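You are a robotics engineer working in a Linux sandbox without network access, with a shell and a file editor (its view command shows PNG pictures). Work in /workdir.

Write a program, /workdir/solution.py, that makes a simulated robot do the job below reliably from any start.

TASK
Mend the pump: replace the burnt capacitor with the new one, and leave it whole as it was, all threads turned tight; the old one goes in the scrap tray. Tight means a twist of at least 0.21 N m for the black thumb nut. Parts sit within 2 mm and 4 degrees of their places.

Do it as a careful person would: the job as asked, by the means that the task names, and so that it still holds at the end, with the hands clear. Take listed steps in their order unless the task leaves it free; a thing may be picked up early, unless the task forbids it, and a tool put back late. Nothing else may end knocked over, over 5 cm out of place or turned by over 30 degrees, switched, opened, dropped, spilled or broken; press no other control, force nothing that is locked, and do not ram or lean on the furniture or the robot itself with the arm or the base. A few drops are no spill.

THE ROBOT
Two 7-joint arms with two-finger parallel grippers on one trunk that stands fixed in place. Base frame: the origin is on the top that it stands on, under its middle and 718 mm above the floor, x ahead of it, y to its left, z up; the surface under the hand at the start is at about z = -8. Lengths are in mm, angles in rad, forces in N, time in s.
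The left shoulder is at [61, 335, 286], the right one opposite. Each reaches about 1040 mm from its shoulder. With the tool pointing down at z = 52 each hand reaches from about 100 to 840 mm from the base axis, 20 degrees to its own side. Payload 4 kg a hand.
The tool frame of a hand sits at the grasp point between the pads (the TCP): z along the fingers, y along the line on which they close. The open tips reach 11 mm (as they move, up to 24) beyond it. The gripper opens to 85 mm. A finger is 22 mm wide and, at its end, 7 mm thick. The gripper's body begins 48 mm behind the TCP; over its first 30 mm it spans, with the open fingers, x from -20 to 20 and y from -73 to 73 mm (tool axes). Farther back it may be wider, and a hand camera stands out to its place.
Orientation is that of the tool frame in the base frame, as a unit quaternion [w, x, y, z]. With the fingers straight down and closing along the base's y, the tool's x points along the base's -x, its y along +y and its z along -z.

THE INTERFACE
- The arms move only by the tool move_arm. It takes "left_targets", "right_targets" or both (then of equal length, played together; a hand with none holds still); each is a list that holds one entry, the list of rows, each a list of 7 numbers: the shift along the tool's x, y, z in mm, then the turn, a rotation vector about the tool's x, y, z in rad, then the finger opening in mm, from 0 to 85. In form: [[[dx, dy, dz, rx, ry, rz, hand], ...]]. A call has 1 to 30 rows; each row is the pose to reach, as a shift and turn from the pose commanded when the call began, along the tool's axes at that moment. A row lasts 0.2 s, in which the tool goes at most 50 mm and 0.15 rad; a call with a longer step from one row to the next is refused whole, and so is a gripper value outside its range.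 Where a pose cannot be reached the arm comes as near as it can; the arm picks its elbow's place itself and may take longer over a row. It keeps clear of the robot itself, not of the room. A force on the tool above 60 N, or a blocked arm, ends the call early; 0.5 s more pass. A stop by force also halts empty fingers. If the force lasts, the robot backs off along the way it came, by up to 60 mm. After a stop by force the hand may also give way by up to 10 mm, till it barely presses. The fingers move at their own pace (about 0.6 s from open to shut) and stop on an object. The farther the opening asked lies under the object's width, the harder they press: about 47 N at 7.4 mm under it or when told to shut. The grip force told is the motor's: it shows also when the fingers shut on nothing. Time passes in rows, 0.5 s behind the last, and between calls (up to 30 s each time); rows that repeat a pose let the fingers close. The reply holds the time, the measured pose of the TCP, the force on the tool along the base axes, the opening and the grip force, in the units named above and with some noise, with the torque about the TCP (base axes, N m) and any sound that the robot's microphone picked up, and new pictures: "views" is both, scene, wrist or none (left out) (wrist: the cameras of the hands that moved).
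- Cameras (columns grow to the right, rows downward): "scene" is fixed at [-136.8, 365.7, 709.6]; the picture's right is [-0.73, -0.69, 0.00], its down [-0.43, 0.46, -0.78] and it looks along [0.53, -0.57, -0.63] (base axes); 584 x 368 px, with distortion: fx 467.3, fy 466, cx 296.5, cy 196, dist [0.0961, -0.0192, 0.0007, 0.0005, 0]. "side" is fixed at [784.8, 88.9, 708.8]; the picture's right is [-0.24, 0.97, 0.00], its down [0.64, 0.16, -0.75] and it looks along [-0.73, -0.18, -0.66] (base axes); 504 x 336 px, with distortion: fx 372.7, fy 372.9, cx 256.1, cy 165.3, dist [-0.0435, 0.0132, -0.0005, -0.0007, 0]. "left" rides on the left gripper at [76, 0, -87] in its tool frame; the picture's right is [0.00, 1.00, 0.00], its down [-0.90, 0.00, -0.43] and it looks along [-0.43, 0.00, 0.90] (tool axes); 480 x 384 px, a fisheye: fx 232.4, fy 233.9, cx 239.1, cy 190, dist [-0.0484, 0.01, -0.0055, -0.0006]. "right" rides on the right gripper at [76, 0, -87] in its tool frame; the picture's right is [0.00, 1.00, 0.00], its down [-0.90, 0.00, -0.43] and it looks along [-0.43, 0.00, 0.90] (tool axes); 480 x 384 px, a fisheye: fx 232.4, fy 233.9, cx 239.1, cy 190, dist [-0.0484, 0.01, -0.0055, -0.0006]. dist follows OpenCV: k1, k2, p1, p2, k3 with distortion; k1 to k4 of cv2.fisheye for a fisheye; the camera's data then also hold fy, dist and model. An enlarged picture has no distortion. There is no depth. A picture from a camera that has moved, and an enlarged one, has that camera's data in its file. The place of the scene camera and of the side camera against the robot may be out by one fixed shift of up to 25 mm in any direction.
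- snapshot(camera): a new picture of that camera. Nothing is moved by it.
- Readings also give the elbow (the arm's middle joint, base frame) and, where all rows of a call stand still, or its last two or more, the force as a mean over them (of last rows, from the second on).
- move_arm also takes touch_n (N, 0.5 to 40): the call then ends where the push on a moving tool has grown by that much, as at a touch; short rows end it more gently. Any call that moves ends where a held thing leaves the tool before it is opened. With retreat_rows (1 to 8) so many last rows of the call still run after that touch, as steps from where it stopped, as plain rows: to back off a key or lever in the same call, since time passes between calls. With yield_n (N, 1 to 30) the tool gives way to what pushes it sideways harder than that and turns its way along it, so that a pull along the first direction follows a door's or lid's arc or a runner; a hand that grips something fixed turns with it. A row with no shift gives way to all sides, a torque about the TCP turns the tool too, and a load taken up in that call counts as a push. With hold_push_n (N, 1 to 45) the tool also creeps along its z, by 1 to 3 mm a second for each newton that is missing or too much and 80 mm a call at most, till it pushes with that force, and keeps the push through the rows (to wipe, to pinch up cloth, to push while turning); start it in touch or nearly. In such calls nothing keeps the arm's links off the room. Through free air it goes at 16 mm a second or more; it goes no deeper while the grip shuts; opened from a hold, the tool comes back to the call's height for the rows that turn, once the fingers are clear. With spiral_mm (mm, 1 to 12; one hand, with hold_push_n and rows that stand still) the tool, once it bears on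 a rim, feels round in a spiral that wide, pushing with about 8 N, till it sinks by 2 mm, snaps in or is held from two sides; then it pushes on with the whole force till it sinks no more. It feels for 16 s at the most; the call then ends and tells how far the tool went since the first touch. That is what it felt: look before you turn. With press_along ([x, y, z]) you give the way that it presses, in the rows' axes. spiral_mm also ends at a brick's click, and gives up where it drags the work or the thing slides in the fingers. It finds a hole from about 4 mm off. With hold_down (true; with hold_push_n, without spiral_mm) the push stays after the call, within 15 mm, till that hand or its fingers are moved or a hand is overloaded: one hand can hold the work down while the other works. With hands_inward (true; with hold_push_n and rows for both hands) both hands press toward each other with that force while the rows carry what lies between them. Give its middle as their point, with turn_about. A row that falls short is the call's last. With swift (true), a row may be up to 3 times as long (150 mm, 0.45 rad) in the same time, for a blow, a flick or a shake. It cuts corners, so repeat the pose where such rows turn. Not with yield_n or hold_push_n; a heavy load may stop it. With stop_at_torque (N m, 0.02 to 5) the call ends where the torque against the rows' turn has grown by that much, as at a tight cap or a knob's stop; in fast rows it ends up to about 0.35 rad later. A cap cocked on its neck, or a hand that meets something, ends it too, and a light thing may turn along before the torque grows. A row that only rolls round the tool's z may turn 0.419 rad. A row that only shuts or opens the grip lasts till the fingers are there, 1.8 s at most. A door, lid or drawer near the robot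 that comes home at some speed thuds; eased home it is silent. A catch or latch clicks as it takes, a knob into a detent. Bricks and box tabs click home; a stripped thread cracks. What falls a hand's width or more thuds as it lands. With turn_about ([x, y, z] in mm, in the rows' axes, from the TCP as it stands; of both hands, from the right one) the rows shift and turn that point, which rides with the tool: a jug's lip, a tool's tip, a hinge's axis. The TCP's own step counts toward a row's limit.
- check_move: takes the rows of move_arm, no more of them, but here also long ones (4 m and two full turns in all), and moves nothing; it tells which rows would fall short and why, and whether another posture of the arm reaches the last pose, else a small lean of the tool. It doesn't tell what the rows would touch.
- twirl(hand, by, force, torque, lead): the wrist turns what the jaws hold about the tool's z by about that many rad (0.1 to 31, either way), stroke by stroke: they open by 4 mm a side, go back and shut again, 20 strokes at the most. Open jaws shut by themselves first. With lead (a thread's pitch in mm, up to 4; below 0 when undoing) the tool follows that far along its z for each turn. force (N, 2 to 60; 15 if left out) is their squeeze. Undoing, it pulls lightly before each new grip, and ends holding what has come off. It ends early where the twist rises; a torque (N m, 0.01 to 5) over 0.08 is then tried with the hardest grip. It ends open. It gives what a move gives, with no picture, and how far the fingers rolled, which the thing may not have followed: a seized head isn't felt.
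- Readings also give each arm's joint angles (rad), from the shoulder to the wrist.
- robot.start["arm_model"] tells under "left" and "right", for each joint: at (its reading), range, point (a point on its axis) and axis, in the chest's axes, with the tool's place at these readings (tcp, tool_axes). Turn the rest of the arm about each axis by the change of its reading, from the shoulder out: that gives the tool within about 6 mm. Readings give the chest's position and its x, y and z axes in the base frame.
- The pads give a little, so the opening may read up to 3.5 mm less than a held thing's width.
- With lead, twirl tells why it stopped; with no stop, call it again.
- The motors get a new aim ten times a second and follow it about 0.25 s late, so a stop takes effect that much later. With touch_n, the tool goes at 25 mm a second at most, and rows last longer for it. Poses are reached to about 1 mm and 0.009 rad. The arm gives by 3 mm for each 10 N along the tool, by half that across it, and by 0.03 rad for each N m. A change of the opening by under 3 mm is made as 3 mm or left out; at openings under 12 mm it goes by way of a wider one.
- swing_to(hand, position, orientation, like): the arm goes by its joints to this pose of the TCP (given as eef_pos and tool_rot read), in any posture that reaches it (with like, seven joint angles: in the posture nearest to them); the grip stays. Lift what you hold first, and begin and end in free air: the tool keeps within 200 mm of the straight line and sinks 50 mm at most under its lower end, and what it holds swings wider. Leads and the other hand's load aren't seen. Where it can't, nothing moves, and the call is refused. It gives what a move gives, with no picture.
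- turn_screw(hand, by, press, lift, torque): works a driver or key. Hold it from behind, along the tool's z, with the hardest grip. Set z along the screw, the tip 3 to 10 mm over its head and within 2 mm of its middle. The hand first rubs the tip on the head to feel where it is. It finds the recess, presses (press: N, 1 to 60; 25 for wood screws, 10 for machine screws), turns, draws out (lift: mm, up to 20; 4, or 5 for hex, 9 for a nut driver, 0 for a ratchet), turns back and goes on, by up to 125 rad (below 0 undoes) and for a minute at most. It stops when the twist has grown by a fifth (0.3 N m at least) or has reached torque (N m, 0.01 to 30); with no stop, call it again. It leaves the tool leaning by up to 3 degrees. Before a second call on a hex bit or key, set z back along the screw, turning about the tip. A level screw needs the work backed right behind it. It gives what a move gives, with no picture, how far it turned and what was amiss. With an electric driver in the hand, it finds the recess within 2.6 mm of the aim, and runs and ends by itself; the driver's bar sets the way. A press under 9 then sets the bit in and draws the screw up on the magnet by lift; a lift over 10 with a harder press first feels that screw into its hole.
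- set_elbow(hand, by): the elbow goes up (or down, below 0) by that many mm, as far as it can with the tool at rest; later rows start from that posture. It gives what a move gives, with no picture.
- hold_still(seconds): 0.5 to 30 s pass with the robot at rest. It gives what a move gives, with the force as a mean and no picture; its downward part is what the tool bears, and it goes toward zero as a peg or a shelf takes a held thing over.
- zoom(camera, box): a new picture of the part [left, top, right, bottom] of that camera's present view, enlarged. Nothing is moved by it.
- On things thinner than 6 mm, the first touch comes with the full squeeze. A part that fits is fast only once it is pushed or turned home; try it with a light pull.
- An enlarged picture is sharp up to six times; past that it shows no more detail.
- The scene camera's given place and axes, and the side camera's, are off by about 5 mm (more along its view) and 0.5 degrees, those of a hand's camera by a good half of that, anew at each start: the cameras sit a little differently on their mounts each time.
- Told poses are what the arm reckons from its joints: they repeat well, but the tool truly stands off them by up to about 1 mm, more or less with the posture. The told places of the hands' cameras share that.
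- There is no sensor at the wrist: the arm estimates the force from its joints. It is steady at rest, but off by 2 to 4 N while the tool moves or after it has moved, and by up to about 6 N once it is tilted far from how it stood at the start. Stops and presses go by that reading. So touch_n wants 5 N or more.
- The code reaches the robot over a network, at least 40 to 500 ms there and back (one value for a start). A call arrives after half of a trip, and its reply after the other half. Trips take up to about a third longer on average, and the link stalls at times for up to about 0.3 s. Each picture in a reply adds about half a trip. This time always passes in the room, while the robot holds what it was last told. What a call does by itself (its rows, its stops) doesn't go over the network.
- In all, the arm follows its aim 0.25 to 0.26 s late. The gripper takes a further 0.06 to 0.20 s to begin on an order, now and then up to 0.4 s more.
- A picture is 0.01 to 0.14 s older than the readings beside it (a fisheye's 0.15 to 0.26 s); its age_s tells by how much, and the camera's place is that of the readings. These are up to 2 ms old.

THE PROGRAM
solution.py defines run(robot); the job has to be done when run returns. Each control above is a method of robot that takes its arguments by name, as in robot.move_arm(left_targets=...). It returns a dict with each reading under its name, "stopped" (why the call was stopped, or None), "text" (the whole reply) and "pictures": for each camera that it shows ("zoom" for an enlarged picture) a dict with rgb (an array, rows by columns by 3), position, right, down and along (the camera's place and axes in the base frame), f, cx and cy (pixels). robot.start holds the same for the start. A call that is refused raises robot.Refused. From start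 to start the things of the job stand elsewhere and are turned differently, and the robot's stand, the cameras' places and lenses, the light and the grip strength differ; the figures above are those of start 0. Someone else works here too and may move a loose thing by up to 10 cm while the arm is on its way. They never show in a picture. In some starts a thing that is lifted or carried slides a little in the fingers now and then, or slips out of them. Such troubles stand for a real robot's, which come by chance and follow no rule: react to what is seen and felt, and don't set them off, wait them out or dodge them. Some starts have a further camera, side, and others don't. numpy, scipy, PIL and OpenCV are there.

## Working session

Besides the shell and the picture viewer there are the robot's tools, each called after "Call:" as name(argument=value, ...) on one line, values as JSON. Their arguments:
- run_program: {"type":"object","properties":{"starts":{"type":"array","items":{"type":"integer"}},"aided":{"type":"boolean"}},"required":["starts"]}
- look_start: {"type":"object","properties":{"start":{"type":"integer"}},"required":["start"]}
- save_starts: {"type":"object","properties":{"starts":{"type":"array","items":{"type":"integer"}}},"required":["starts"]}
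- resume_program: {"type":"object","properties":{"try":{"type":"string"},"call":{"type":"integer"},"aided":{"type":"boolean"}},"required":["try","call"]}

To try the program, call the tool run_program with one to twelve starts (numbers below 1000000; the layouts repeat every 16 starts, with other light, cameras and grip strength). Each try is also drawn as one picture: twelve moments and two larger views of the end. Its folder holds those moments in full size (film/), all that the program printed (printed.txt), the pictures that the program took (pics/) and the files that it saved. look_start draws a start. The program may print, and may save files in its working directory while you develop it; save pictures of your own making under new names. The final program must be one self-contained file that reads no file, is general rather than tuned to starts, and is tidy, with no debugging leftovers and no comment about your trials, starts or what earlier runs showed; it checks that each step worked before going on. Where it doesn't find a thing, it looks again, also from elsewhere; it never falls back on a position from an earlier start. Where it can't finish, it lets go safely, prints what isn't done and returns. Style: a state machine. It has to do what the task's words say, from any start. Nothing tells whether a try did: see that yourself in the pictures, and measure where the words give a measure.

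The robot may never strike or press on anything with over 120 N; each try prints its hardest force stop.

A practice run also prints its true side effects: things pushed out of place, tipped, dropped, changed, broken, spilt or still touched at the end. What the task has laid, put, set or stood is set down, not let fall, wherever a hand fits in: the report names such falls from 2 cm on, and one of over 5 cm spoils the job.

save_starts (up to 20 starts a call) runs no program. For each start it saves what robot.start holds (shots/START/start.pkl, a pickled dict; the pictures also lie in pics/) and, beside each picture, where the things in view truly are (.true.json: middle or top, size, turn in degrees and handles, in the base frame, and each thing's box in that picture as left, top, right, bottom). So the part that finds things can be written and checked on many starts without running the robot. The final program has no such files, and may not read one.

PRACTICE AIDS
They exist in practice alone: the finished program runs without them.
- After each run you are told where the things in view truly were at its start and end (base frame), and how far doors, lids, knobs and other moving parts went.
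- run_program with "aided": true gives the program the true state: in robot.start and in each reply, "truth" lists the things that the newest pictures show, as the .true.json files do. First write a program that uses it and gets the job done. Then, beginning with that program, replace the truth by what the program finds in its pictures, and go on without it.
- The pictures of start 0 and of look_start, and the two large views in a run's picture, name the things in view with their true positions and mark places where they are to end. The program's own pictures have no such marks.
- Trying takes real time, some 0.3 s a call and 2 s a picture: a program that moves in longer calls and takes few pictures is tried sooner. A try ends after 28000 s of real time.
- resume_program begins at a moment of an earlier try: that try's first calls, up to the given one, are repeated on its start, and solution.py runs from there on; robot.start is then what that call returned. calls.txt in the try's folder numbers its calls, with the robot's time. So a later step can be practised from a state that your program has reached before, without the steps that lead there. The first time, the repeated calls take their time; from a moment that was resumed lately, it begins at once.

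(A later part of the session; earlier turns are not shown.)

```bash
cd /workdir && cat src/55_find.py src/70_bench.py src/75_grasps.py
```

```text
# ---------------------------------------------------------------- searching wide pictures

# What each thing shows from above: the quality by which a patch of it stands out; that patch's middle, length and
# width, and how much of that oblong it fills; and the radius that a close look has to take in.
Look = collections.namedtuple("Look", "quality middle length width fill radius")
LOOKS = {
    "cover": Look(yellowness, SIGN.mean(0), 23, 20, 0.55, 50),
    "pump": Look(whiteness, BOARD, BOARD_LENGTH, BOARD_WIDTH, 0.84, 60),
    "nut": Look(darkness, NUT_HEIGHT * Z, NUT_BORE, NUT_BORE, 0.84, 30),
    "new": Look(whiteness, 23 * Z, 52, 30, 0.84, 45),
    "old": Look(brownness, 23 * Z, 52, 30, 0.84, 45),
    "tray": Look(redness, 21 * Z, 102, 92, 0.84, 130),
    "block": Look(brownness, 9 * Z, 66, 66, 0.84, 60),
}


def patches(view, look, height, size):
    """The patches (x, y, yaw) with that look that stand out of the picture, once for each level that shows them."""
    image, found = look.quality(view), []
    for level in np.arange(*np.percentile(image, [20, 99.99]), 0.04):
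        for outline in outlines(image > level, 12):
            points = np.float32(view.at_height(outline[:, 0], height)[:, :2])
            middle, sides, angle = cv2.minAreaRect(points)
            if (np.abs(np.log(np.sort(sides) / (look.width, look.length) / size + 1e-9)).max() < 0.22
                    and abs(cv2.contourArea(points) / np.prod(sides) - look.fill) <= 0.16):
                found.append((*middle, math.radians(angle + 90 * (sides[1] > sides[0]))))
    return np.reshape(found, (-1, 3))


def candidates(votes, height, radius):
    """Groups each view's patches into poses, and tells how plain each is; those that views agree on count most."""
    weights = np.concatenate([[(np.linalg.norm(own[:, :2] - vote[:2], axis=1) < 0.8 * radius).sum() ** -0.5 for vote in own]
                              for own in votes])
    votes, found = np.vstack(votes), []
    while weights.any() and len(found) < 8:
        near = (np.linalg.norm(votes[:, None, :2] - votes[:, :2], axis=-1) < radius) * weights
        group = near[near.sum(1).argmax()]
        yaw = np.angle(np.exp(4j * votes[:, 2]) @ group) / 4
        yaw += math.pi / 2 * (np.cos(2 * (votes[:, 2] - yaw)) @ group < 0)
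        found.append((upright([*group @ votes[:, :2] / group.sum(), height], yaw), group.sum()))
        weights = weights * (group == 0)
    return found


def landmarks(views):
    """Places in space that two of the views show alike."""
    sift, seen, places = cv2.SIFT_create(contrastThreshold=0.03), [], [np.zeros((0, 3))]
    for view in views:
        keys, looks = sift.detectAndCompute(cv2.cvtColor(view.rgb, cv2.COLOR_RGB2GRAY), None)
        if len(keys) > 1:
            seen.append((view.pose[:3, 3], view.rays([key.pt for key in keys]), looks))
    for (a, a_rays, a_looks), (b, b_rays, b_looks) in itertools.combinations(seen, 2):
        pairs = [(m.queryIdx, m.trainIdx) for m, n in cv2.BFMatcher().knnMatch(a_looks, b_looks, k=2)
                 if m.distance < 0.85 * n.distance]
        i, k = np.reshape(pairs, (-1, 2)).astype(int).T
        u, v = a_rays[i], b_rays[k]
        normal = np.cross(u, v)
        square = (normal ** 2).sum(1) + 1e-9
        s, t = ((np.cross(b - a, w) * normal).sum(1) / square for w in (v, u))
        p, q = a + s[:, None] * u, b + t[:, None] * v
        places.append((p + q)[(square > 0.02) & (np.minimum(s, t) > 120) & (np.linalg.norm(p - q, axis=1) < 9)] / 2)
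    return np.vstack(places)


def find_leaflet(points, table):
    """The pose of the middle of the leaflet's foot (z runs up its face) if enough of the points lie on it, or None."""
    most, leaflet = 20, None
    for yaw in np.radians(np.arange(0, 360, 2)) if len(points) else ():
        T = upright(table * Z, yaw)
        along, depth, height = apply(inverse(T), points).T
        foot = depth - height * math.tan(LEAFLET_LEAN)
        near = (np.abs(foot[:, None] - foot) < 9) & (np.abs(along[:, None] - along) < 0.7 * LEAFLET_WIDTH)
        group = near[near.sum(1).argmax()]
        if group.sum() > most:
            middle = np.percentile(along[group], [2, 98]).mean()
            most, leaflet = group.sum(), T @ shift(middle, foot[group].mean()) @ spin(-LEAFLET_LEAN * X)
    return leaflet


# ---------------------------------------------------------------- finding, taking and putting things

ROLLS = np.arange(12) * math.pi / 6
CANS = ("old", "new")
PLAIN = 0.45        # how much of a thing's edges has to be found


def lying(middle, yaw):
    """The pose of a capacitor that lies with its middle there."""
    return frame(middle, heading(yaw), Z) @ shift(z=-LOOKS["new"].middle[2])


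class Bench:
    """Knows where the things are, and how the hands look at them, take them and put them down."""

    def __init__(self, robot):
        self.rig = Rig(robot)
        self.main, self.helper = self.rig.arms
        self.size = 1.0
        self.places, self.fitted = {}, {"nut", "cover", "old"}
        self.views, self.misses = [arm.eye.first for arm in self.rig.arms], []
        self.footprints = [point[:2] for foot in (0 * X, *(arm.chain.shoulder for arm in self.rig.arms))
                           for point in foot + ring(50, n=8)]

    # -- where things are

    @property
    def socket(self):
        return self.places["pump"] @ pose(SOCKET * self.size)

    def middle(self, name):
        return apply(self.places[name], LOOKS[name].middle * self.size)

    def note(self, name, T):
        self.places[name] = T
        self.rig.solids[name] = solids_of(name, T, 1.0 if name in ("tray", "block", "leaflet") else self.size)

    def note_pump(self, T):
        for name in ("pump", "stud", *self.fitted):
            self.note(name, self.socket if name in CANS else T)

    def note_seen(self, name, T):
        if name == "pump" or name in self.fitted:
            self.note_pump(T)
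        else:
            self.note(name, T)

    def note_fall(self, name, T):
        """Notes a thing that left the hand at T as lying on the table below."""
        foot = np.array([*T[:2, 3], self.rig.table])
        if name in self.fitted:
            self.note_pump(self.places["pump"])
        elif name in CANS:
            self.note(name, lying(foot + CAN_RADIUS * self.size * Z, 0))
        else:
            self.note(name, upright(foot + COVER_HEIGHT * self.size * (name == "cover") * Z, bearing(T[:3, 0])))

    def inland(self, points):
        """How far the points lie within the ring of things that are known to stand on the table."""
        hull = cv2.convexHull(np.float32(self.footprints))
        return np.array([cv2.pointPolygonTest(hull, (float(p[0]), float(p[1])), True) for p in points])

    # -- looking

    def rests(self, arm):
        return arm.ranked([downward(arm.berth, yaw) for yaw in ROLLS], 85)

    def rest(self, arm):
        """Takes the arm out of the other's way."""
        rests = self.rests(arm)
        if gap(arm.pose, rests[0])[0] > 30:
            arm.travel(rests)

    def stances(self, point, heights, ahead=0.0):
        """Tool poses from which the camera sees the point, and what each costs."""
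        poses, costs = [], []
        for yaw, height in itertools.product(ROLLS, heights):
            for lean in (0 * X, 0.35 * X, -0.35 * X, 0.35 * Y, -0.35 * Y, 0.7 * X, -0.7 * X, 0.7 * Y, -0.7 * Y):
                poses.append(downward(point, yaw) @ spin(lean) @ shift(x=-ahead, z=-height))
                costs.append(20 * np.linalg.norm(lean) + 0.08 * (height - heights[0]))
        poses = np.array(poses)
        sights = (poses @ self.main.eye.mount)[:, :3, 3] - point
        marks = point + sights[:, None] * np.linspace(0.25, 1, 10)[:, None]
        free = np.min([self.rig.distance(marks, (*CANS, "nut", "stud"))] + [s.distance(marks) for s in MAST], (0, 2))
        return poses, costs + 2 * np.clip(20 - free, 0, 35)

    def face(self, arm, point, heights=(70, 130, 200), ahead=15.0):
        """Brings the hand to where its camera sees the point."""
        poses, costs = self.stances(point, heights, ahead)
        self.rest(arm.other)
        arm.travel(arm.ranked(poses, 85, costs, back=0), None if arm.holds else 85)

    def peer(self, arm, point, T, ahead, height):
        """The same for a hand that is to stay turned as in T; the point comes to lie ahead of the fingers."""
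        poses = [pose(point, T[:3, :3]) @ shift(x=-ahead, z=-height - more) for more in (0, 40, 80)]
        self.rest(arm.other)
        try:
            arm.travel(arm.ranked(poses, arm.width, np.array([0, 8, 16]), back=0))
        except Barred:
            self.face(arm, point, (height, height + 60), ahead)

    def looker(self, point):
        """The hand that is best placed to look at the point."""
        poses, costs = self.stances(point, (70, 130, 200))
        return max(self.rig.arms, key=lambda arm: (arm.rate(poses, 85) - costs).max() - 20 * bool(arm.holds))

    def fit(self, name, views, T, spread, slack, pivot=None):
        return EdgeFit(name, views, T, self.size, spread, pivot).best(slack)

    def sightings(self, name, views, height=None):
        """Poses that the thing may have, by the oblongs in the views that nothing known hides; the likeliest first."""
        look, height = LOOKS[name], self.middle(name)[2] if height is None else height
        ignore = self.rig.solids if height > self.rig.table + 100 else (name, "tray", "block", "nut", *CANS)
        votes = []
        for view in views:
            own = patches(view, look, height, self.size)
            rays = np.linspace(own * (1, 1, 0) + height * Z, view.pose[:3, 3], 40)
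            votes.append(own[self.rig.distance(rays, ignore).min(0) > -6])
        found = []
        for T, weight in candidates(votes, height, 0.35 * look.radius):
            misses = sum(name == what and np.linalg.norm(T[:3, 3] - lead) < 20 for what, lead in self.misses)
            yaw = bearing(T[:3, 0]) + math.pi * (T[:3, 0] @ self.places.get(name, T)[:3, 0] < 0)
            if weight > 1.5 and np.hypot(*T[:2, 3]) < 900:
                found.append((weight * 0.5 ** misses, lying(T[:3, 3], yaw) if name in CANS
                              else upright(T[:3, 3], yaw) @ pose(-look.middle * self.size)))
        return [T for _, T in sorted(found, key=lambda sighting: -sighting[0])]

    def recognise(self, name, view, T):
        """The true pose of a thing that the view is to show near T, or None if it does not."""
        if name == "cover":
            cover = level_cover(view, T[2, 3], self.size, 1.5)
            if cover is not None or "cover" in self.fitted:
                return cover
            T, found = self.fit(name, [view], T, [6, 6, 6, 0.1, 0.1, 0.1], 10)
        elif name == "pump":
            T, found = self.fit("board" if self.fitted else "socket", [view], T, [6, 6, 0.3, 1e-4, 1e-4, 0.06], 8)
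        elif name == "nut":
            T, found = self.fit(name, [view], T, [6, 6, 2, 0.01, 0.01, 0.2], 10)
        elif name in CANS:
            ends = []
            for _ in range(2):
                T, found = self.fit(name, [view], frame(T[:3, 3], T[:3, 2], Z), [3, 6, 6, 0.2, 0.12, 1e-4], 10)
                ends.append((found + 0.5 * fit_blades([view], T, self.size)[1], found, T))
                T = reversed_can(T, self.size)
            _, found, T = max(ends, key=lambda end: end[0])
        else:
            return next((seen for seen in self.sightings(name, [view]) if gap(seen, T)[0] < 130), None)
        return T if found > PLAIN else None

    def see(self, arm, name):
        """Notes just where the thing is, looking from where the hand is."""
        T = self.recognise(name, arm.eye.zoom(self.middle(name), LOOKS[name].radius), self.places[name])
        if T is None:
            raise Missing(name)
        self.note_seen(name, T)

    def see_cover(self, arm, T):
        """Looks at the cover with the hand turned as in T."""
        self.peer(arm, self.middle("cover"), T, 35 if arm.holds else 18, 75)
        self.see(arm, "cover")

    def search(self, name):
        """Looks for the thing in ever wider rings round where it was, and more closely at what may be it."""
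        name = "cover" if name == "pump" and "cover" in self.fitted else name
        last, views, tried = self.middle(name), [], []
        for offset in (0 * X, *ring(80, n=4), *ring(180, n=7), None):
            if offset is None:
                views += self.views
            else:
                with contextlib.suppress(Barred):
                    arm = self.looker(last + offset)
                    self.face(arm, last + offset, (160, 240, 320), 40)
                    views.append(arm.eye.zoom(last + offset, 100 if name == "nut" else 140))
            for T in self.sightings(name, views)[:3] if views else ():
                point = apply(T, LOOKS[name].middle * self.size)
                if all(np.linalg.norm(point - lead) > 15 for lead in tried):
                    tried.append(point)
                    with contextlib.suppress(Barred):
                        arm = self.looker(point)
                        self.face(arm, point, ahead=70 if arm.holds else 15)
                        T = self.recognise(name, arm.eye.zoom(point, LOOKS[name].radius + 5), T)
                        if T is not None:
                            return self.note_seen(name, T)
        raise Missing(name)

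    # -- taking and putting

    def hold(self, arm, name, grasp):
        arm.holds, arm.grasp, arm.held_width = name, grasp, arm.width
        arm.load = balls_of(name, grasp, self.size)
        self.rig.solids.pop(name, None)

    def reach(self, arm, T, opening, back=50.0):
        """The open hand goes to the pose; it feels its way over the last stretch."""
        arm.travel(T @ shift(z=-back), opening, within=0.7)
        if arm.meets(T):
            raise Trouble(f"the {arm.name} hand met something on its way in")

    def take(self, arm, name, width, squeeze=85.0):
        """Shuts the hand on the thing, which has to be about that wide."""
        arm.grip(width - squeeze)
        if not (arm.squeezes and abs(arm.width - width) < 4.5):
            raise Trouble(f"the {arm.name} hand has no proper hold of the {name}")
        self.hold(arm, name, inverse(arm.pose) @ self.places[name])

    def check_grasp(self, arm, views=()):
        """Looks how the load sits in the hand, also in the given views of it; tells whether it was plain to see."""
        own = arm.eye.zoom(apply(arm.pose @ arm.grasp, LOOKS[arm.holds].middle), LOOKS[arm.holds].radius)
        roll = {"nut": 0.2, "cover": 0.02}.get(arm.holds, 0.05 * abs(arm.grasp[0, 2]) + 1e-4)
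        grasp, found = self.fit(arm.holds, [own.within(arm.pose), *views], arm.grasp, [3, 1.5, 3, 0.04, 0.12, roll], 7, np.eye(4))
        if found > PLAIN - 0.05:
            self.hold(arm, arm.holds, grasp)
        return found > PLAIN - 0.05

    def check_slide(self, arm):
        """The same for a grasp that is known well: the look counts only if it shows that the load has slid."""
        known = arm.grasp
        self.check_grasp(arm)
        distance, angle = gap(known, arm.grasp)
        if distance < 1.5 and angle < 0.04:
            arm.grasp = known

    def let_go(self, arm, spread=12.0):
        """Opens the hand and notes where its load stays."""
        self.note(arm.holds, arm.pose @ arm.grasp)
        arm.holds, arm.load = None, ()
        arm.grip(arm.width + spread)

    def free_spots(self, arm, near, count=80):
        """The free places on the table that suit the arm best, and what each costs."""
        spots = np.array([(*(near[:2] + offset), self.rig.table)
                          for offset in np.mgrid[-390:391:30, -390:391:30].reshape(2, -1).T])
        spots = spots[self.inland(spots) > -10]
        robot = [solid.distance(spots + 50 * Z) for solid in MAST]
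        robot += [np.linalg.norm((spots - each.chain.shoulder)[:, :2], axis=1) - 70 for each in self.rig.arms]
        room = np.min([self.rig.distance(spots + 15 * Z), *robot], axis=0)
        costs = (0.04 * np.linalg.norm(spots - near, axis=1) + 0.3 * np.clip(90 - room, 0, None)
                 + 0.3 * np.clip(50 - self.inland(spots), 0, None))
        costs -= arm.rate([downward(spot + 40 * Z, 0) for spot in spots], 0, self.rig.solids, 0).clip(-25)
        best = np.argsort(costs)[:count]
        return spots[best], costs[best]

    def upside(self, arm):
        """The roll that turns a lying capacitor's held side up."""
        return inverse(frame((0, 0, 0), Z, -arm.grasp[2, :3]))

    def lower(self, arm, poses, leeway=8.0):
        """Sets the load down where the first of the tool poses with a free way puts it, and lets go once it stands."""
        T = shift(z=-45) @ arm.travel(shift(z=45) @ poses)
        if arm.meets(shift(z=leeway) @ T):
            raise Trouble(f"something is in the way of the {arm.holds}")
        if not arm.feel(shift(z=-leeway - 2) @ T):
            raise Trouble(f"the {arm.holds} finds nothing to stand on")
        self.let_go(arm)
        arm.rise(50)

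    def park(self, arm, leeway=8.0):
        """Sets the load down on a free spot near the pump."""
        spots, costs = self.free_spots(arm, self.places["pump"][:3, 3])
        if arm.holds in CANS:
            rest = lying(CAN_RADIUS * self.size * Z, 0) @ self.upside(arm)
        else:
            rest = pose(np.multiply((-COVER_MIDDLE, 0, COVER_HEIGHT), self.size * (arm.holds == "cover")))
        poses = [upright(spot, yaw) @ rest @ inverse(arm.grasp) for spot in spots for yaw in ROLLS]
        self.lower(arm, arm.ranked(poses, 85, np.repeat(costs, len(ROLLS)), ("table",), other=True)[::3], leeway)

    def back_off(self, arm):
        """Draws the hand out from among the things, a loaded one upward, and then away from the robot."""
        if not arm.holds and arm.squeezes:
            arm.grip(arm.width + 12)
        for _ in range(4):
            if arm.gaps(arm.joints, arm.width)[0] < 15:
                arm.play(line(arm.aim, shift(z=25) @ arm.aim if arm.holds else arm.aim @ shift(z=-25), 5))
        for _ in range(3):
            poses = [pose(20 * way) @ arm.aim for way in (0 * X, X, -X, Y, -Y, Z)]
            best = arm.clearance(arm.chain.solve(poses, arm.joints)[0], arm.width).clip(None, 10).round().argmax()
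            if best:
                arm.play(line(arm.aim, poses[best], 5))


# ---------------------------------------------------------------- how the hands hold things

NUT_GRIP, COVER_GRIP, CAN_GRIP = 13.5, 28.0, 18.0     # how far the finger tips reach down each thing
LEANS = (0, 0.2, -0.2, 0.35, -0.35)                  # about the line on which the fingers close


def from_above(T, size, top, grip, width, rolls, leans=(0,)):
    """Tool poses that take a thing by its top, which is a point in its own frame; and what each costs."""
    ways = np.array(list(itertools.product(rolls, leans)))
    T = T @ pose(top * size - grip * size * Z)
    poses = [T @ downward(2 * abs(lean) * Z, roll) @ spin(lean * Y) @ shift(z=-finger_reach(width * size)) for roll, lean in ways]
    return np.array(poses), 40 * np.abs(ways[:, 1]) + 3 * (ways[:, 0] != rolls[0])


def nut_grasps(T, size):
    return from_above(T, size, NUT_HEIGHT * Z, NUT_GRIP, NUT_WIDTH, ROLLS)[0]


def cover_grasps(T, size):
    return from_above(T, size, COVER_MIDDLE * X, COVER_GRIP, COVER_WIDTH, (math.pi, 0), LEANS)


def top_grasps(T, size):
    return from_above(T, size, CAN_LENGTH * Z, CAN_GRIP, 2 * CAN_RADIUS, (math.pi, 0), LEANS)


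def lying_grasps(can, size, way):
    """Tool poses that take a lying capacitor, what each costs, and how wide it is between the fingers.

    The ways: "foot" is across it near the blades with the camera on their side, so that the other hand can take
    it by its top; "across" is anywhere across it; "ends" is from the blades' tips to its top."""
    axis, radius = can[:3, 2], CAN_RADIUS * size
    width, least_depth = ((CAN_LENGTH + BLADE_LENGTH) * size, 7) if way == "ends" else (2 * radius, 3)
    if way == "foot":
        ways = [(12, -axis, lean) for lean in (0, 0.2, 0.45, 0.7)]
    else:
        places, side = ((12, 24, 36), axis) if way == "across" else ([(CAN_LENGTH - BLADE_LENGTH) / 2], np.cross(axis, Z))
        ways = itertools.product(places, (side, -side), (0, 0.25, -0.25, 0.45, -0.45, 0.65, -0.65, 0.85, -0.85))
    tips = oblong(finger_reach(width) * Z, 22, width + 26)
    poses, costs = [], []
    for place, camera_side, lean in ways:
        for tilt in (0,) if way == "ends" else (0, -0.2, 0.2, -0.35, 0.35):
            for depth in range(11, least_depth - 1, -2):
                T = (frame(apply(can, place * size * Z), -Z, camera_side) @ spin(tilt * X) @ spin(-lean * Y)
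                     @ shift(z=depth - finger_reach(width)))
                if apply(T, tips)[:, 2].min() > can[2, 3] - radius + 2:
                    poses.append(T)
                    costs.append(10 * abs(lean - 0.1) + 20 * abs(tilt) + 0.8 * (11 - depth))
    return np.array(poses), np.array(costs), width


def tips_on(point, T):
    """The tool pose, turned as T is, at which the shut finger tips rest on the point."""
    corners = oblong(finger_reach(0) * Z, 22, 14) @ T[:3, :3].T
    return pose(point - corners[corners[:, 2] < corners[:, 2].min() + 1].mean(0), T[:3, :3])


def presses(pump, size):
    """Tool poses at which shut finger tips hover 5 mm over the board, and what each costs.

    The nearer to the socket they press, the better they keep the pump from tipping."""
    poses, costs = [], []
    for spot in ((-6, 17), (-6, -17), (6, 16), (6, -16), (14, 0), (15, 12), (15, -12)):
        for azimuth, lean, roll in itertools.product(np.arange(-5, 6) * math.pi / 8, (0.6, 0.8, 1.0, 1.2), ROLLS[::3]):
            T = frame((0, 0, 0), -math.cos(lean) * Z - math.sin(lean) * heading(azimuth), Z) @ spin(roll * Z)
            poses.append(pump @ tips_on(size * np.array([*spot, BOARD[2]]) + 5 * Z, T))
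            costs.append(0.25 * spot[0] + 0.2 * abs(spot[1]))
    return np.array(poses), np.array(costs)


def scrap_places(tray, size):
    """Poses of a capacitor whose foot is on the tray's floor, so that it lies down in the tray; and their costs."""
    points, poses, costs = np.vstack([can_points(size), *blade_points(size)]), [], []
    for lean, toward, roll in itertools.product((0.75, 0.5, 0.25), ROLLS, (0, math.pi)):
        T = spin(toward * Z) @ shift(x=-23) @ spin(lean * Y) @ shift(z=BLADE_LENGTH) @ spin(roll * Z)
        poses.append(tray @ shift(z=3 - apply(T, points)[:, 2].min()) @ T)
        costs.append(10 * math.sin(toward) ** 2 - 20 * lean)
    return np.array(poses), np.array(costs)
```

```bash
cd /workdir && head -300 src/80_job.py
```

```text
# ---------------------------------------------------------------- the job

TIGHT = 0.32        # N m asked of the last turn, well over the 0.21 N m that count as tight
HOLD_DOWN = 35.0    # N on the board while the old capacitor is pulled
MOST_STEPS, MOST_TRIES = 80, 6
ON_THE_PUMP = ("nut", "cover", "stud", *CANS)


class Job(Bench):
    """Each state does one step, checks it and names the next state."""

    def __init__(self, robot):
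        super().__init__(robot)
        self.done, self.failures, self.trouble = set(), collections.Counter(), None

    def work(self, state="survey"):
        for steps in itertools.count():
            self.rig.whim = 5.0 * self.failures[state]
            try:
                state = getattr(self, state if steps < MOST_STEPS else "give_up")()
            except Trouble as trouble:
                print(f"{state}: {trouble}")
                self.trouble = trouble
                self.failures[state] += 1
                state = "recover" if self.failures[state] < MOST_TRIES else "give_up"
            if state is None:
                return

    def next_step(self):
        """The state that follows from what is on the pump and in the hands."""
        arm, closing = self.holder, "new" in self.fitted
        for state in ("survey", "measure"):
            if state not in self.done:
                return state
        if arm.holds == "nut":
            return "start_nut" if closing and arm.grasp[2, 2] < -0.99 else "park_nut"
        if arm.holds == "cover":
            return "fit_cover" if closing else "park_cover"
        if arm.holds == "old":
            return "scrap_old"
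        if arm.holds == "new":
            return "check_blades" if arm is self.main and arm.grasp[2, 2] < -0.85 else "relay_new"
        if closing and "press_home" not in self.done:
            return "press_home"
        if closing:
            return "tighten" if "nut" in self.fitted else "take_nut" if "cover" in self.fitted else "take_cover"
        for name, state in (("nut", "unscrew"), ("cover", "take_cover"), ("old", "pull_old")):
            if name in self.fitted:
                return state
        return "pick_new" if "check_tray" in self.done else "pick_old"

    @property
    def holder(self):
        return self.helper if self.helper.holds else self.main

    # -- when a step has failed

    def recover(self):
        """Brings the hands into free air, sees what they still hold, and looks for what is missing."""
        lost = self.trouble.name if isinstance(self.trouble, Missing) else None
        if lost:
            self.misses.append((lost, self.middle(lost)))
        for arm in (self.helper, self.main):
            if arm.holds and (not arm.squeezes or arm.width < arm.held_width - 3):
                lost, arm.holds, arm.load = arm.holds, None, ()
                self.note_fall(lost, arm.pose @ arm.grasp)
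            elif arm.holds in self.fitted or (arm.holds and arm.holds == arm.other.holds):
                self.let_go(arm)
            self.back_off(arm)
            if arm.holds and not self.check_grasp(arm):
                self.rest(arm.other)
                self.park(arm, leeway=15)
        if lost:
            self.search(lost)
        elif isinstance(self.trouble, Barred) and not self.holder.holds and self.helper.eye.correction.any():
            self.main, self.helper = self.helper, self.main
        return self.next_step()

    def give_up(self):
        for arm in self.rig.arms:
            for self.rig.whim in (0, 10, 20):
                with contextlib.suppress(Trouble):
                    if arm.holds in self.fitted:
                        self.let_go(arm)
                    self.back_off(arm)
                    if arm.holds and arm.squeezes:
                        self.check_grasp(arm)
                        self.park(arm, leeway=8 + self.rig.whim)
                    self.rest(arm)
        steps = {"the old capacitor is not in the scrap tray": "check_tray" in self.done,
                 "the new capacitor is not fitted": "press_home" in self.done,
                 "the cover is not on": "cover" in self.fitted,
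                 "the nut is not tight": "tighten" in self.done}
        print("Not done:", "; ".join(step for step, done in steps.items() if not done) or "the hands are not at rest")

    # -- finding everything

    def survey(self):
        self.rig.table, again = -5.0, self.failures["survey"]
        offset = 70 * heading(2.0 * again) * bool(again)
        self.rest(self.main)
        for arm in (self.helper, self.main):
            for x, y, yaw, lean in ((260, 130, math.pi, 0), (330, 40, 0, 0), (230, 140, 0, -0.35), (380, 560, 0, 0)):
                T = downward(offset * (y < 500) + (x, y * arm.side, 420), yaw)
                with contextlib.suppress(Barred):
                    arm.travel([T @ spin(lean * Y), T @ spin(0.6 * Z), T @ spin(-0.6 * Z)], 85)
                    self.views.append(arm.eye.look())
        self.find_pump()
        points = landmarks(self.views)
        points = points[(np.abs(points[:, 2] - 140) < 125) & (self.rig.distance(points, ("leaflet",)) > 30)]
        leaflet = find_leaflet(points, self.rig.table)
        if leaflet is not None:
            self.note("leaflet", leaflet)
            self.footprints += list(apply(leaflet, oblong(0 * X, 0.9 * LEAFLET_WIDTH, 0))[:, :2])
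        for name in ("tray", "block", "new"):
            height = self.rig.table + (CAN_RADIUS if name == "new" else LOOKS[name].middle[2])
            for T in self.sightings(name, self.views, height)[:1]:
                self.note(name, T)
                self.footprints += list((self.middle(name) + ring(LOOKS[name].width / 2, n=8))[:, :2])
        for name in ("tray", "new") + ("leaflet", "block") * (not again):
            if name not in self.places:
                raise Trouble(f"the {name} is nowhere to be seen")
        self.done.add("survey")
        return "measure"

    def find_pump(self):
        """Looks closer at what may be the cover until the warning sign turns up."""
        for T in self.sightings("cover", self.views, self.rig.table + PUMP_HEIGHT):
            point = apply(T, LOOKS["cover"].middle)
            arm = self.looker(point)
            with contextlib.suppress(Barred):
                self.face(arm, point, (230, 280), 0)
                cover = level_cover(arm.eye.zoom(point, 80), point[2], self.size, 8.0)
                if cover is not None:
                    self.footprints += list(apply(cover, oblong(-10 * X, 220, 108))[:, :2])
                    return self.note_pump(cover)
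        raise Trouble("the pump is nowhere to be seen")

    def ease(self, arm):
        """How well the arm can do the work at the pump and the tray, with the other arm helping."""
        pump, new = self.places["pump"], self.places["new"]
        places, costs = scrap_places(self.places["tray"], self.size)
        tasks = [(arm, *cover_grasps(pump, self.size)), (arm, nut_grasps(pump, self.size), 0),
                 (arm, *self.pulling_grasps(arm)), (arm, places @ top_grasps(np.eye(4), self.size)[0][0], costs / 3)]
        tasks += [(arm.other, *lying_grasps(can, self.size, "foot")[:2]) for can in (new, reversed_can(new, self.size))]
        ratings = [(hand.rate(poses, 45, ("tray", "table", *ON_THE_PUMP)) - costs).max() for hand, poses, costs in tasks]
        return np.maximum(ratings, [-150] * 4 + [-30] * 2).sum()

    def measure(self):
        """Each hand looks at the warning sign from all round, to learn its camera's place and the pump's."""
        self.helper, self.main = sorted(self.rig.arms, key=self.ease)
        for arm in (self.helper, self.main):
            self.rest(arm.other)
            if not self.circle(arm) and (arm is self.main or not self.failures["measure"]):
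                raise Missing("cover")
        self.done.add("measure")
        return "unscrew"

    def circle(self, arm):
        """Tells whether the hand saw the sign well enough."""
        sign = functools.partial(self.middle, "cover")
        axes = downward(sign() + 60 * Z, 0)
        axes = (axes @ spin(-arm.chain.solve(axes)[0][0, 6] * arm.chain.sense * Z))[:3, :3]
        order, sights, miss = arm.chain.sense * (-1 if arm.joints[6] > 0 else 1), [], np.inf
        for roll, height, lean in ((-2.4, 170, 0 * X), (-1.6, 100, 0.4 * Y), (-0.8, 60, 0 * X), (-0.5, 75, -0.4 * X),
                                   (0.3, 75, 0.4 * X), (0.8, 60, 0 * X), (1.6, 75, -0.3 * Y), (2.4, 60, 0 * X)):
            away = np.cross(unit(sign() - arm.chain.shoulder), Z)
            ways = list(itertools.product((0, 50, 100), (0, 0.35, 0.7, 1.0, -0.35)))
            poses = [pose(sign(), turn(slant * away) @ axes) @ spin(roll * order * Z) @ spin(lean) @ shift(z=-height - more)
                     for more, slant in ways]
            try:
                arm.travel(arm.ranked(poses, 85, np.abs(ways) @ (0.2, 40), back=0), 85)
            except Barred:
                continue
            view = arm.eye.zoom(sign(), 45)
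            corners = sign_near(view, self.places["pump"], self.size)
            if corners is not None:
                sights.append((view, corners))
            if corners is not None and len(sights) > 1:
                cover, size, miss = calibrate(arm.eye, sights, self.places["pump"], self.size)
                if miss < 1.2:
                    self.size, self.rig.table = size, cover[2, 3] - PUMP_HEIGHT * size
                    self.note_pump(cover)
        if len(sights) < 5 or miss > 1.2:
            arm.eye.correction = np.zeros(6)
        return arm.eye.correction.any()

    # -- opening the pump

    def for_turning(self, poses, way, room=1.5):
        """Of the tool poses at the nut, those first that leave the wrist room to turn that way."""
        chain = self.main.chain
        costs = 6 * np.abs(chain.solve(poses)[0][:, 6] + room * way * chain.sense)
        return self.main.ranked(poses, 45, costs, ON_THE_PUMP)

    def nut_height(self, view):
        """How far over the cover the view shows the nut on the stud."""
        pump = self.places["pump"]
        nut, found = self.fit("nut", [view], pump @ shift(z=1), [0.3, 0.3, 2.5, 0.01, 0.01, 0.2], 3)
        if found < PLAIN - 0.1:
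            raise Trouble("the nut is not to be seen on the stud")
        return nut[2, 3] - pump[2, 3]

    def reach_nut(self, way):
        """Brings the open hand round the nut on the stud."""
        arm = self.main
        self.see_cover(arm, self.for_turning(nut_grasps(self.places["pump"], self.size), way)[0])
        nut = self.places["pump"] @ shift(z=np.clip(self.nut_height(arm.eye.zoom(self.middle("nut"), 30)) - 1, 0, 7))
        self.reach(arm, self.for_turning(nut_grasps(nut, self.size), way)[0], 45)

    def unscrew(self):
        arm = self.main
        self.reach_nut(-1)
        for _ in range(8):
            if "come off" in arm.act("twirl", by=-25.0, force=25.0, lead=-1.0, torque=0.7)["text"]:
                break
        else:
            raise Trouble("the nut does not come off")
        self.fitted.remove("nut")
        self.hold(arm, "nut", inverse(nut_grasps(np.eye(4), self.size)[0]))
        arm.opening = 0.0
        arm.advance(-25)
        self.check_grasp(arm)
        return "park_nut"

    def park_nut(self):
        self.park(self.holder)
        return self.next_step()

    def take_cover(self):
        """From the pump or from the table; from there, with the hold that is known to suit the pump."""
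        arm = self.main

        def grasps():
            poses, costs = cover_grasps(self.places["cover"], self.size)
            costs = costs - arm.rate(cover_grasps(self.places["pump"], self.size)[0], 75, ON_THE_PUMP).clip(-100)
            return arm.ranked(poses, 75, costs, ("cover", "stud", *CANS))

        self.see_cover(arm, grasps()[0])
        self.reach(arm, grasps()[0], 75)
        self.take(arm, "cover", COVER_WIDTH * self.size, 5.0)
        arm.rise(12, 3)
        self.fitted.discard("cover")
        arm.rise((COVER_HEIGHT + STUD_HEIGHT) * self.size + 4, 12)
        return self.next_step()

    def park_cover(self):
        self.park(self.holder)
        return self.next_step()

    # -- the old capacitor

    def press_approaches(self, arm):
        poses, costs = presses(self.places["pump"], self.size)
        return shift(z=6) @ arm.ranked(poses, 0, costs, ("nut", "cover") * ("cover" in self.fitted), 45, True) @ shift(z=-45)

    def pulling_grasps(self, arm):
        """Grasps of the old capacitor and their costs, which are high if the other hand then has no way to the board."""
        poses, costs = top_grasps(self.socket, self.size)
        ratings = arm.rate(poses, 44, ON_THE_PUMP) - costs
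        for i in np.argsort(-ratings)[:min(4, np.isfinite(ratings).sum())]:
            with arm.supposed_at(poses[i], 30), arm.other.supposed_at(self.rests(arm.other)[0], 0), contextlib.suppress(Barred):
                arm.other.way(self.press_approaches(arm.other), 0, ON_THE_PUMP)
                costs[i] -= 100
                break
        return poses, costs + 100

    def hold_down(self):
        """The helper presses on the board, for the pump is light enough to come up with the capacitor."""
        arm = self.helper
        arm.grip(0)
        T = arm.travel(self.press_approaches(arm), within=1.0) @ shift(z=45)
        if arm.meets(T, 12) or not arm.feel(shift(z=-20) @ T, 1.5, 9):
            raise Trouble("the helping hand does not find the board")
        arm.play([arm.aim] * 8, hold_push_n=HOLD_DOWN, hold_down=True, press_along=(-arm.aim[2, :3]).tolist())
        return T

    def pull_old(self):
        arm = self.main
        self.rest(arm.other)
        poses, costs = self.pulling_grasps(arm)
        grasp = inverse(self.socket) @ arm.travel(arm.ranked(poses, 44, costs, ("old", "stud")) @ shift(z=-55), 85)
        self.see(arm, "pump")
        self.reach(arm, self.socket @ grasp @ shift(z=55), 44)
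        self.take(arm, "old", 2 * CAN_RADIUS * self.size)
        press = self.hold_down()
        seated, unloaded = arm.aim, arm.reading("wrist_force")[2]
        arm.rise(26, 2)
        if arm.reading("wrist_force")[2] < unloaded - 10:
            arm.go(seated, step=2)
            raise Trouble("the old capacitor does not come out")
        self.fitted.remove("old")
        self.helper.go(press, step=5)
        self.helper.advance(-45)
        arm.rise(60, 15)
        self.rest(self.helper)
        return "scrap_old"
```

```bash
cd /workdir && tail -n +301 src/80_job.py
```

```text
    def see_tray(self, arm):
        self.face(arm, self.middle("tray"), (130, 200), 70)
        self.see(arm, "tray")

    def scrap_old(self):
        arm = self.holder
        self.see_tray(arm)
        places, costs = scrap_places(self.places["tray"], self.size)
        if abs(arm.grasp[2, 2]) < 0.7:
            places, costs = np.array([self.places["tray"] @ lying(18 * Z, yaw) for yaw in ROLLS]) @ self.upside(arm), 0
        self.lower(arm, arm.ranked(places @ inverse(arm.grasp), 45, costs, ("tray", "table")))
        return "check_tray"

    def check_tray(self):
        arm = self.looker(self.middle("tray"))
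        self.see_tray(arm)
        view = arm.eye.zoom(self.middle("tray"), 70)
        inside = apply(self.places["tray"], np.mgrid[-36:37:2, -32:33:2, 16:17].reshape(3, -1).T)
        if not np.diff(np.nanpercentile(sample(brownness(view), view.project(inside)), [35, 94])) > 0.17:
            raise Missing("old")
        self.done.add("check_tray")
        return "pick_new"

    def pick_old(self):
        if np.linalg.norm((self.middle("old") - self.middle("tray"))[:2]) < 35:
            self.done.add("check_tray")
        else:
            self.pick("old", [(arm, "across", 0) for arm in self.rig.arms])
        return self.next_step()

    # -- the new capacitor

    def pick(self, name, ways):
        """Picks a lying capacitor up in the best of the ways (arm, kind of grasp, cost); tells the kind."""
        arm, options, ignore = self.looker(self.middle(name)), [], (name, "table")
        self.face(arm, self.middle(name))
        self.see(arm, name)
        for arm, way, cost in ways:
            poses, costs, width = lying_grasps(self.places[name], self.size, way)
            options.append(((arm.rate(poses, width + 14, ignore) - costs).max() - cost, arm, way, poses, costs, width))
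        _, arm, way, poses, costs, width = max(options, key=lambda option: option[0] + self.rig.whim * self.rig.dice.random())
        self.rest(arm.other)
        can, T = self.places[name], arm.travel(arm.ranked(poses, width + 14, costs, ignore) @ shift(z=-60), width + 14)
        seen, found = self.fit(name, [arm.eye.zoom(self.middle(name), 45)], can, [2, 2, 2, 0.02, 0.02, 1e-4], 5)
        if found < PLAIN - 0.15:
            raise Missing(name)
        self.note(name, seen)
        self.reach(arm, pose((seen - can)[:3, 3]) @ T @ shift(z=60), width + 14, back=45)
        self.take(arm, name, width)
        arm.advance(-60, 15)
        self.check_grasp(arm)
        return way

    def pick_new(self):
        ways = [(arm, way, cost) for arm in self.rig.arms for way, cost in (("across", 25), ("ends", 35))]
        return "hand_over" if self.pick("new", [(self.helper, "foot", 0), *ways]) == "foot" else "relay_new"

    def relay_new(self):
        """Lays the capacitor where the helper can take it by its foot."""
        arm, rolls = self.holder, np.array([0, 0.3, -0.3, 0.6, -0.6])
        self.rest(arm.other)
        spots, costs = self.free_spots(self.helper, self.middle("pump") * (1, 0.5, 1) + 80 * X, 120)
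        cans = np.array([lying(spot + CAN_RADIUS * self.size * Z, yaw) for spot in spots for yaw in ROLLS])
        grasps, grasp_costs, width = lying_grasps(cans[0], self.size, "foot")
        foot = inverse(cans[0]) @ grasps[grasp_costs.argmin()]
        costs = np.repeat(costs, len(ROLLS)) - self.helper.rate(cans @ foot, width + 14, ("table",))
        poses = cans[:, None] @ [spin(roll * Z) for roll in rolls] @ self.upside(arm) @ inverse(arm.grasp)
        self.lower(arm, arm.ranked(poses, arm.width + 14, np.add.outer(costs, 25 * np.abs(rolls)).ravel(), ("table",)))
        return "pick_new"

    def meetings(self, offer, grasps):
        """Poses of the capacitor in mid-air, the best first, that suit the helper at offer and the main hand at one
        of the grasps; both are given in the capacitor's frame."""
        level = inverse(frame((0, 0, 0), Z, offer[:3, 2]))
        places = np.array(list(itertools.product((200, 270, 340, 410), (-200, -100, 0, 100, 200), (170, 250, 330))))
        cans, costs = [], []
        for place, safe in zip(places, self.inland(places) > 0):
            for azimuth, lean, roll in itertools.product((1.1, 1.57, 2.0), (0.7, 1.0), (0, 0.4, -0.4)):
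                axis = math.sin(lean) * heading(azimuth * self.main.side) + math.cos(lean) * Z
                cans.append(frame(place, axis, -Z) @ spin(roll * Z) @ level)
                costs.append(0.03 * place[2] + 5 * abs(roll) + 10 * (not safe))
        costs = costs - self.main.rate(np.array(cans)[:, None] @ grasps, 50, back=90).reshape(len(cans), -1).max(1)
        return self.helper.ranked(np.array(cans) @ offer, 50, costs, back=90) @ inverse(offer)

    def read_blades(self, arm, views):
        """Puts the roll of the capacitor in the hand right, by views that are given in the hand's frame."""
        rolled, plain = fit_blades(views, arm.grasp, self.size)
        if plain < 0.33:
            raise Trouble("the capacitor's blades are not to be seen")
        arm.grasp = rolled

    def hand_over(self):
        giver, taker = self.helper, self.main
        poses, costs = top_grasps(self.socket, self.size)
        grasps = np.array([spin(roll * Z) for roll in (0, math.pi)]) @ inverse(self.socket) @ taker.ranked(poses, 44, costs, ("stud",))[0]
        self.read_blades(giver, [giver.eye.zoom(apply(giver.pose @ giver.grasp, 10 * Z), 35).within(giver.pose)])
        giver.travel(self.meetings(inverse(giver.grasp), grasps) @ inverse(giver.grasp))
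        self.check_grasp(giver)
        can = giver.pose @ giver.grasp
        grasp = inverse(can) @ taker.travel(taker.ranked(can @ grasps, 50, back=90) @ shift(z=-85), 50) @ shift(z=85)
        taker.go(can @ grasp @ shift(z=-35))
        can, found = self.fit("new", [taker.eye.zoom(apply(can, 25 * Z), 40)], can, [2, 2, 2, 0.02, 0.02, 1e-4], 6)
        if found < PLAIN - 0.15:
            raise Trouble("the new capacitor is not to be seen in the helping hand")
        self.places["new"] = can
        taker.go(can @ grasp @ shift(z=-28), within=0.7)
        if taker.meets(can @ grasp):
            raise Trouble("the hands met")
        self.take(taker, "new", 2 * CAN_RADIUS * self.size)
        giver.holds, giver.load = None, ()
        giver.grip(55)
        giver.advance(-60)
        return "check_blades"

    def check_blades(self):
        """The helper looks from two sides at the blades of the capacitor in the main hand."""
        arm, looker, views = self.main, self.helper, []
        stance = frame(55 * X - 35 * Z, -X, -Z)
        grasps = np.array([spin(roll * Z) for roll in ROLLS]) @ inverse(arm.grasp)
        if gap(looker.pose, arm.pose)[0] > 200:
            can = self.meetings(stance, grasps)[0]
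            arm.travel(arm.ranked(can @ grasps, 50, back=0))
        else:
            can = arm.pose @ arm.grasp
            can = frame(can[:3, 3], can[:3, 2], -looker.pose[:3, 2])
        looker.travel(looker.ranked([can @ spin(roll * Z) @ stance for roll in (0, 0.4, -0.4)], 70, np.arange(3), back=0), 70)
        for wanted in (0, 1.0):
            toward = (inverse(arm.pose @ arm.grasp) @ looker.pose)[:3, 3]
            rolls = wrap(bearing(toward) + np.array([wanted, -wanted, wanted + math.pi, math.pi - wanted]))
            poses = [arm.pose @ arm.grasp @ spin(roll * Z) @ inverse(arm.grasp) for roll in rolls]
            with contextlib.suppress(Barred):
                arm.travel(arm.ranked(poses, 40, 5 * np.abs(rolls), back=0, other=True))
            views.append(looker.eye.zoom(apply(arm.pose @ arm.grasp, 15 * Z), 38).within(arm.pose))
        if not self.check_grasp(arm, views):
            raise Trouble("the new capacitor is not to be seen in the hand")
        self.read_blades(arm, views)
        return "plug_in"

    def plug_in(self):
        """Touches the board beside the slots to learn its height, feels for the slots and starts the blades in them."""
        arm, depth = self.main, BLADE_LENGTH * self.size
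        poses = np.array([self.socket @ spin(roll * Z) @ inverse(arm.grasp) for roll in (0, math.pi)])
        T = arm.ranked(poses, 40, 3 * poses[:, :3, 0] @ self.socket[:3, 0], ("stud", "pump"))[0]
        home = inverse(self.socket) @ T @ arm.grasp
        self.peer(arm, self.middle("pump"), T, 35, 135)
        self.see(arm, "pump")
        arm.travel(shift(z=75) @ self.socket @ home @ inverse(arm.grasp))
        self.check_slide(arm)
        T = self.socket @ home @ inverse(arm.grasp)
        T[2, 3] = arm.peck(pose(-4.5 * self.socket[:3, 0]) @ T, depth + 8, -5)[2] - depth
        arm.rise(5)
        self.rig.heard.clear()
        arm.seat(T, depth, depth - 1.4, 1.0)
        arm.press(T[2, 3] - 2, 26.0, "snap")
        self.let_go(arm)
        self.fitted.add("new")
        self.note("new", self.socket)
        arm.advance(-55)
        return "press_home"

    def press_home(self):
        """The contacts may take more force than the grip can carry, so the shut fingers press on the top."""
        arm = self.main
        if not self.rig.has_heard("snap"):
            poses, costs = top_grasps(self.socket, self.size)
            top = apply(self.socket, CAN_LENGTH * self.size * Z)
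            poses = arm.ranked([tips_on(top, T) for T in poses], 0, costs, ("stud", "new"))
            arm.grip(0)
            T = shift(z=-30) @ arm.travel(shift(z=30) @ poses)
            arm.peck(T, BLADE_LENGTH + 6, -10)
            arm.press(T[2, 3] - 4, 54.0, "snap")
            proud = arm.pose[2, 3] - T[2, 3]
            arm.rise(45)
            if not self.rig.has_heard("snap") and abs(proud) > 2:
                raise Trouble("the new capacitor does not go home")
        self.done.add("press_home")
        return "take_cover"

    # -- closing the pump

    def fit_cover(self):
        arm, lift = self.main, (COVER_HEIGHT + STUD_HEIGHT) * self.size
        self.peer(arm, self.middle("pump"), self.places["pump"] @ inverse(arm.grasp), 85, 150)
        self.see(arm, "pump")
        pump = self.places["pump"]
        arm.travel(shift(z=lift + 25) @ pump @ inverse(arm.grasp))
        self.check_slide(arm)
        T = pump @ inverse(arm.grasp)
        arm.go(shift(z=lift + 5) @ T, within=0.7)
        if arm.meets(shift(z=18) @ T, 9):
            raise Trouble("the cover meets something on its way down")
        arm.seat(T, 13.0, 2.2, 0.8)
        self.let_go(arm)
        arm.advance(-50)
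        self.note("cover", pump)
        self.see_cover(arm, T)
        distance, angle = gap(self.places["cover"], pump)
        if distance > 3 or angle > 0.03:
            raise Trouble("the cover does not sit on the pump")
        self.fitted.add("cover")
        return "take_nut"

    def take_nut(self):
        arm = self.main

        def grasps():
            return arm.ranked(nut_grasps(self.places["nut"], self.size), 50, ignore=("nut", "table"))

        self.peer(arm, self.middle("nut"), grasps()[0], 10, 60)
        self.see(arm, "nut")
        self.reach(arm, grasps()[0], 50)
        self.take(arm, "nut", NUT_WIDTH * self.size)
        arm.advance(-50, 15)
        return "start_nut"

    def start_nut(self):
        """Gives the nut its first turn without letting go, and tries with a light pull whether it has caught."""
        arm, rim = self.main, STUD_HEIGHT * self.size

        def homes():
            return self.for_turning(np.array([self.places["pump"] @ spin(roll * Z) @ inverse(arm.grasp) for roll in ROLLS]), 1, 2.4)

        self.see_cover(arm, homes()[0])
        home = shift(z=-40) @ arm.travel(shift(z=40) @ homes()) @ arm.grasp
        if self.check_grasp(arm) and arm.grasp[2, 2] > -0.99:
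            return "park_nut"
        T = home @ inverse(arm.grasp)
        arm.go(shift(z=rim + 4) @ T, step=15, within=0.4)
        if not arm.feel(shift(z=-3) @ T, 0.8, 6):
            raise Trouble("the nut does not find the stud")
        about = arm.aim @ arm.grasp
        arm.play([about @ spin(-0.14 * k * Z) @ inverse(arm.grasp) for k in range(1, 31)], hold_push_n=6.0)
        if not arm.tug():
            raise Trouble("the nut has not caught the thread")
        self.let_go(arm)
        self.fitted.add("nut")
        return "tighten"

    def tighten(self):
        arm = self.main
        if gap(arm.pose, self.places["pump"])[0] > 45:
            self.reach_nut(1)
        for _ in range(6):
            if "torque asked for" in arm.act("twirl", by=25.0, force=25.0, lead=1.0, torque=TIGHT)["text"]:
                break
        else:
            raise Trouble("the nut does not come tight")
        arm.grip(50)
        arm.advance(-50)
        self.see_cover(arm, arm.aim)
        if self.nut_height(arm.eye.zoom(self.middle("nut"), 30)) > 3.5:
            raise Trouble("the nut is not down on the cover")
        self.done.add("tighten")
        return "finish"

    def finish(self):
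        for arm in self.rig.arms:
            self.rest(arm)


def run(robot):
    Job(robot).work()
```

Call:
resume_program(try="015_start30", call=165, aided=true)

```text
start 30: the program ran to its end; ended at 658 s after 58 calls; force stops 1, the hardest at 60 N; side effects: none; picture: runs/016_start30/film.png
truly, at the start (base frame, mm): blue water pump middle [225.0, -174.0, 94.0], turned -74.0 degrees; grey terminal cover middle [221.0, -161.0, 150.0], turned -74.0 degrees; new capacitor middle [340.0, 173.0, 12.0], turned 49.0 degrees; black thumb nut middle [228.0, -184.0, 190.0], turned -74.0 degrees; scrap tray top [226.0, -419.0, 1.0], turned -73.0 degrees; water pump leaflet middle [456.0, -208.0, 130.0], turned -95.0 degrees; work cloth middle [628.0, -4.0, -3.0], its own corners [[382.0, 416.0, -1.0], [362.0, -399.0, -3.0], [843.0, -378.0, -3.0], [897.0, 356.0, -2.0]], 100% lying open; spares block middle [235.0, 27.0, 7.0], turned -92.0 degrees; red side cutters middle [665.0, -193.0, 6.0], turned 40.0 degrees; ball bearing middle [756.0, 60.0, 60.0], turned -95.0 degrees; scrap tray middle [226.0, -419.0, 11.0], turned -73.0 degrees
truly, at the end (base frame, mm): blue water pump middle [225.0, -174.0, 94.0], turned -74.0 degrees; grey terminal cover middle [318.0, -5.0, 29.0], turned -90.0 degrees; new capacitor middle [216.0, -144.0, 143.0], turned -73.0 degrees; black thumb nut middle [46.0, -155.0, 5.0], turned -60.0 degrees; burnt capacitor middle [222.0, -422.0, 16.0], turned 136.0 degrees; scrap tray top [226.0, -419.0, 1.0], turned -73.0 degrees; water pump leaflet middle [456.0, -208.0, 130.0], turned -95.0 degrees; spares block middle [235.0, 27.0, 7.0], turned -92.0 degrees; scrap tray middle [226.0, -419.0, 11.0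], turned -73.0 degrees
truly, parts that move: red side cutters handle turns from 0 (shut) to 38 (open) degrees: -0 at the start, -0 to -0 on the way, -0 at the end; orange side cutters handle turns from 0 (shut) to 38 (open) degrees: 0 at the start, 0 to 0 on the way, 0 at the end
END take_cover 657.9 left
```

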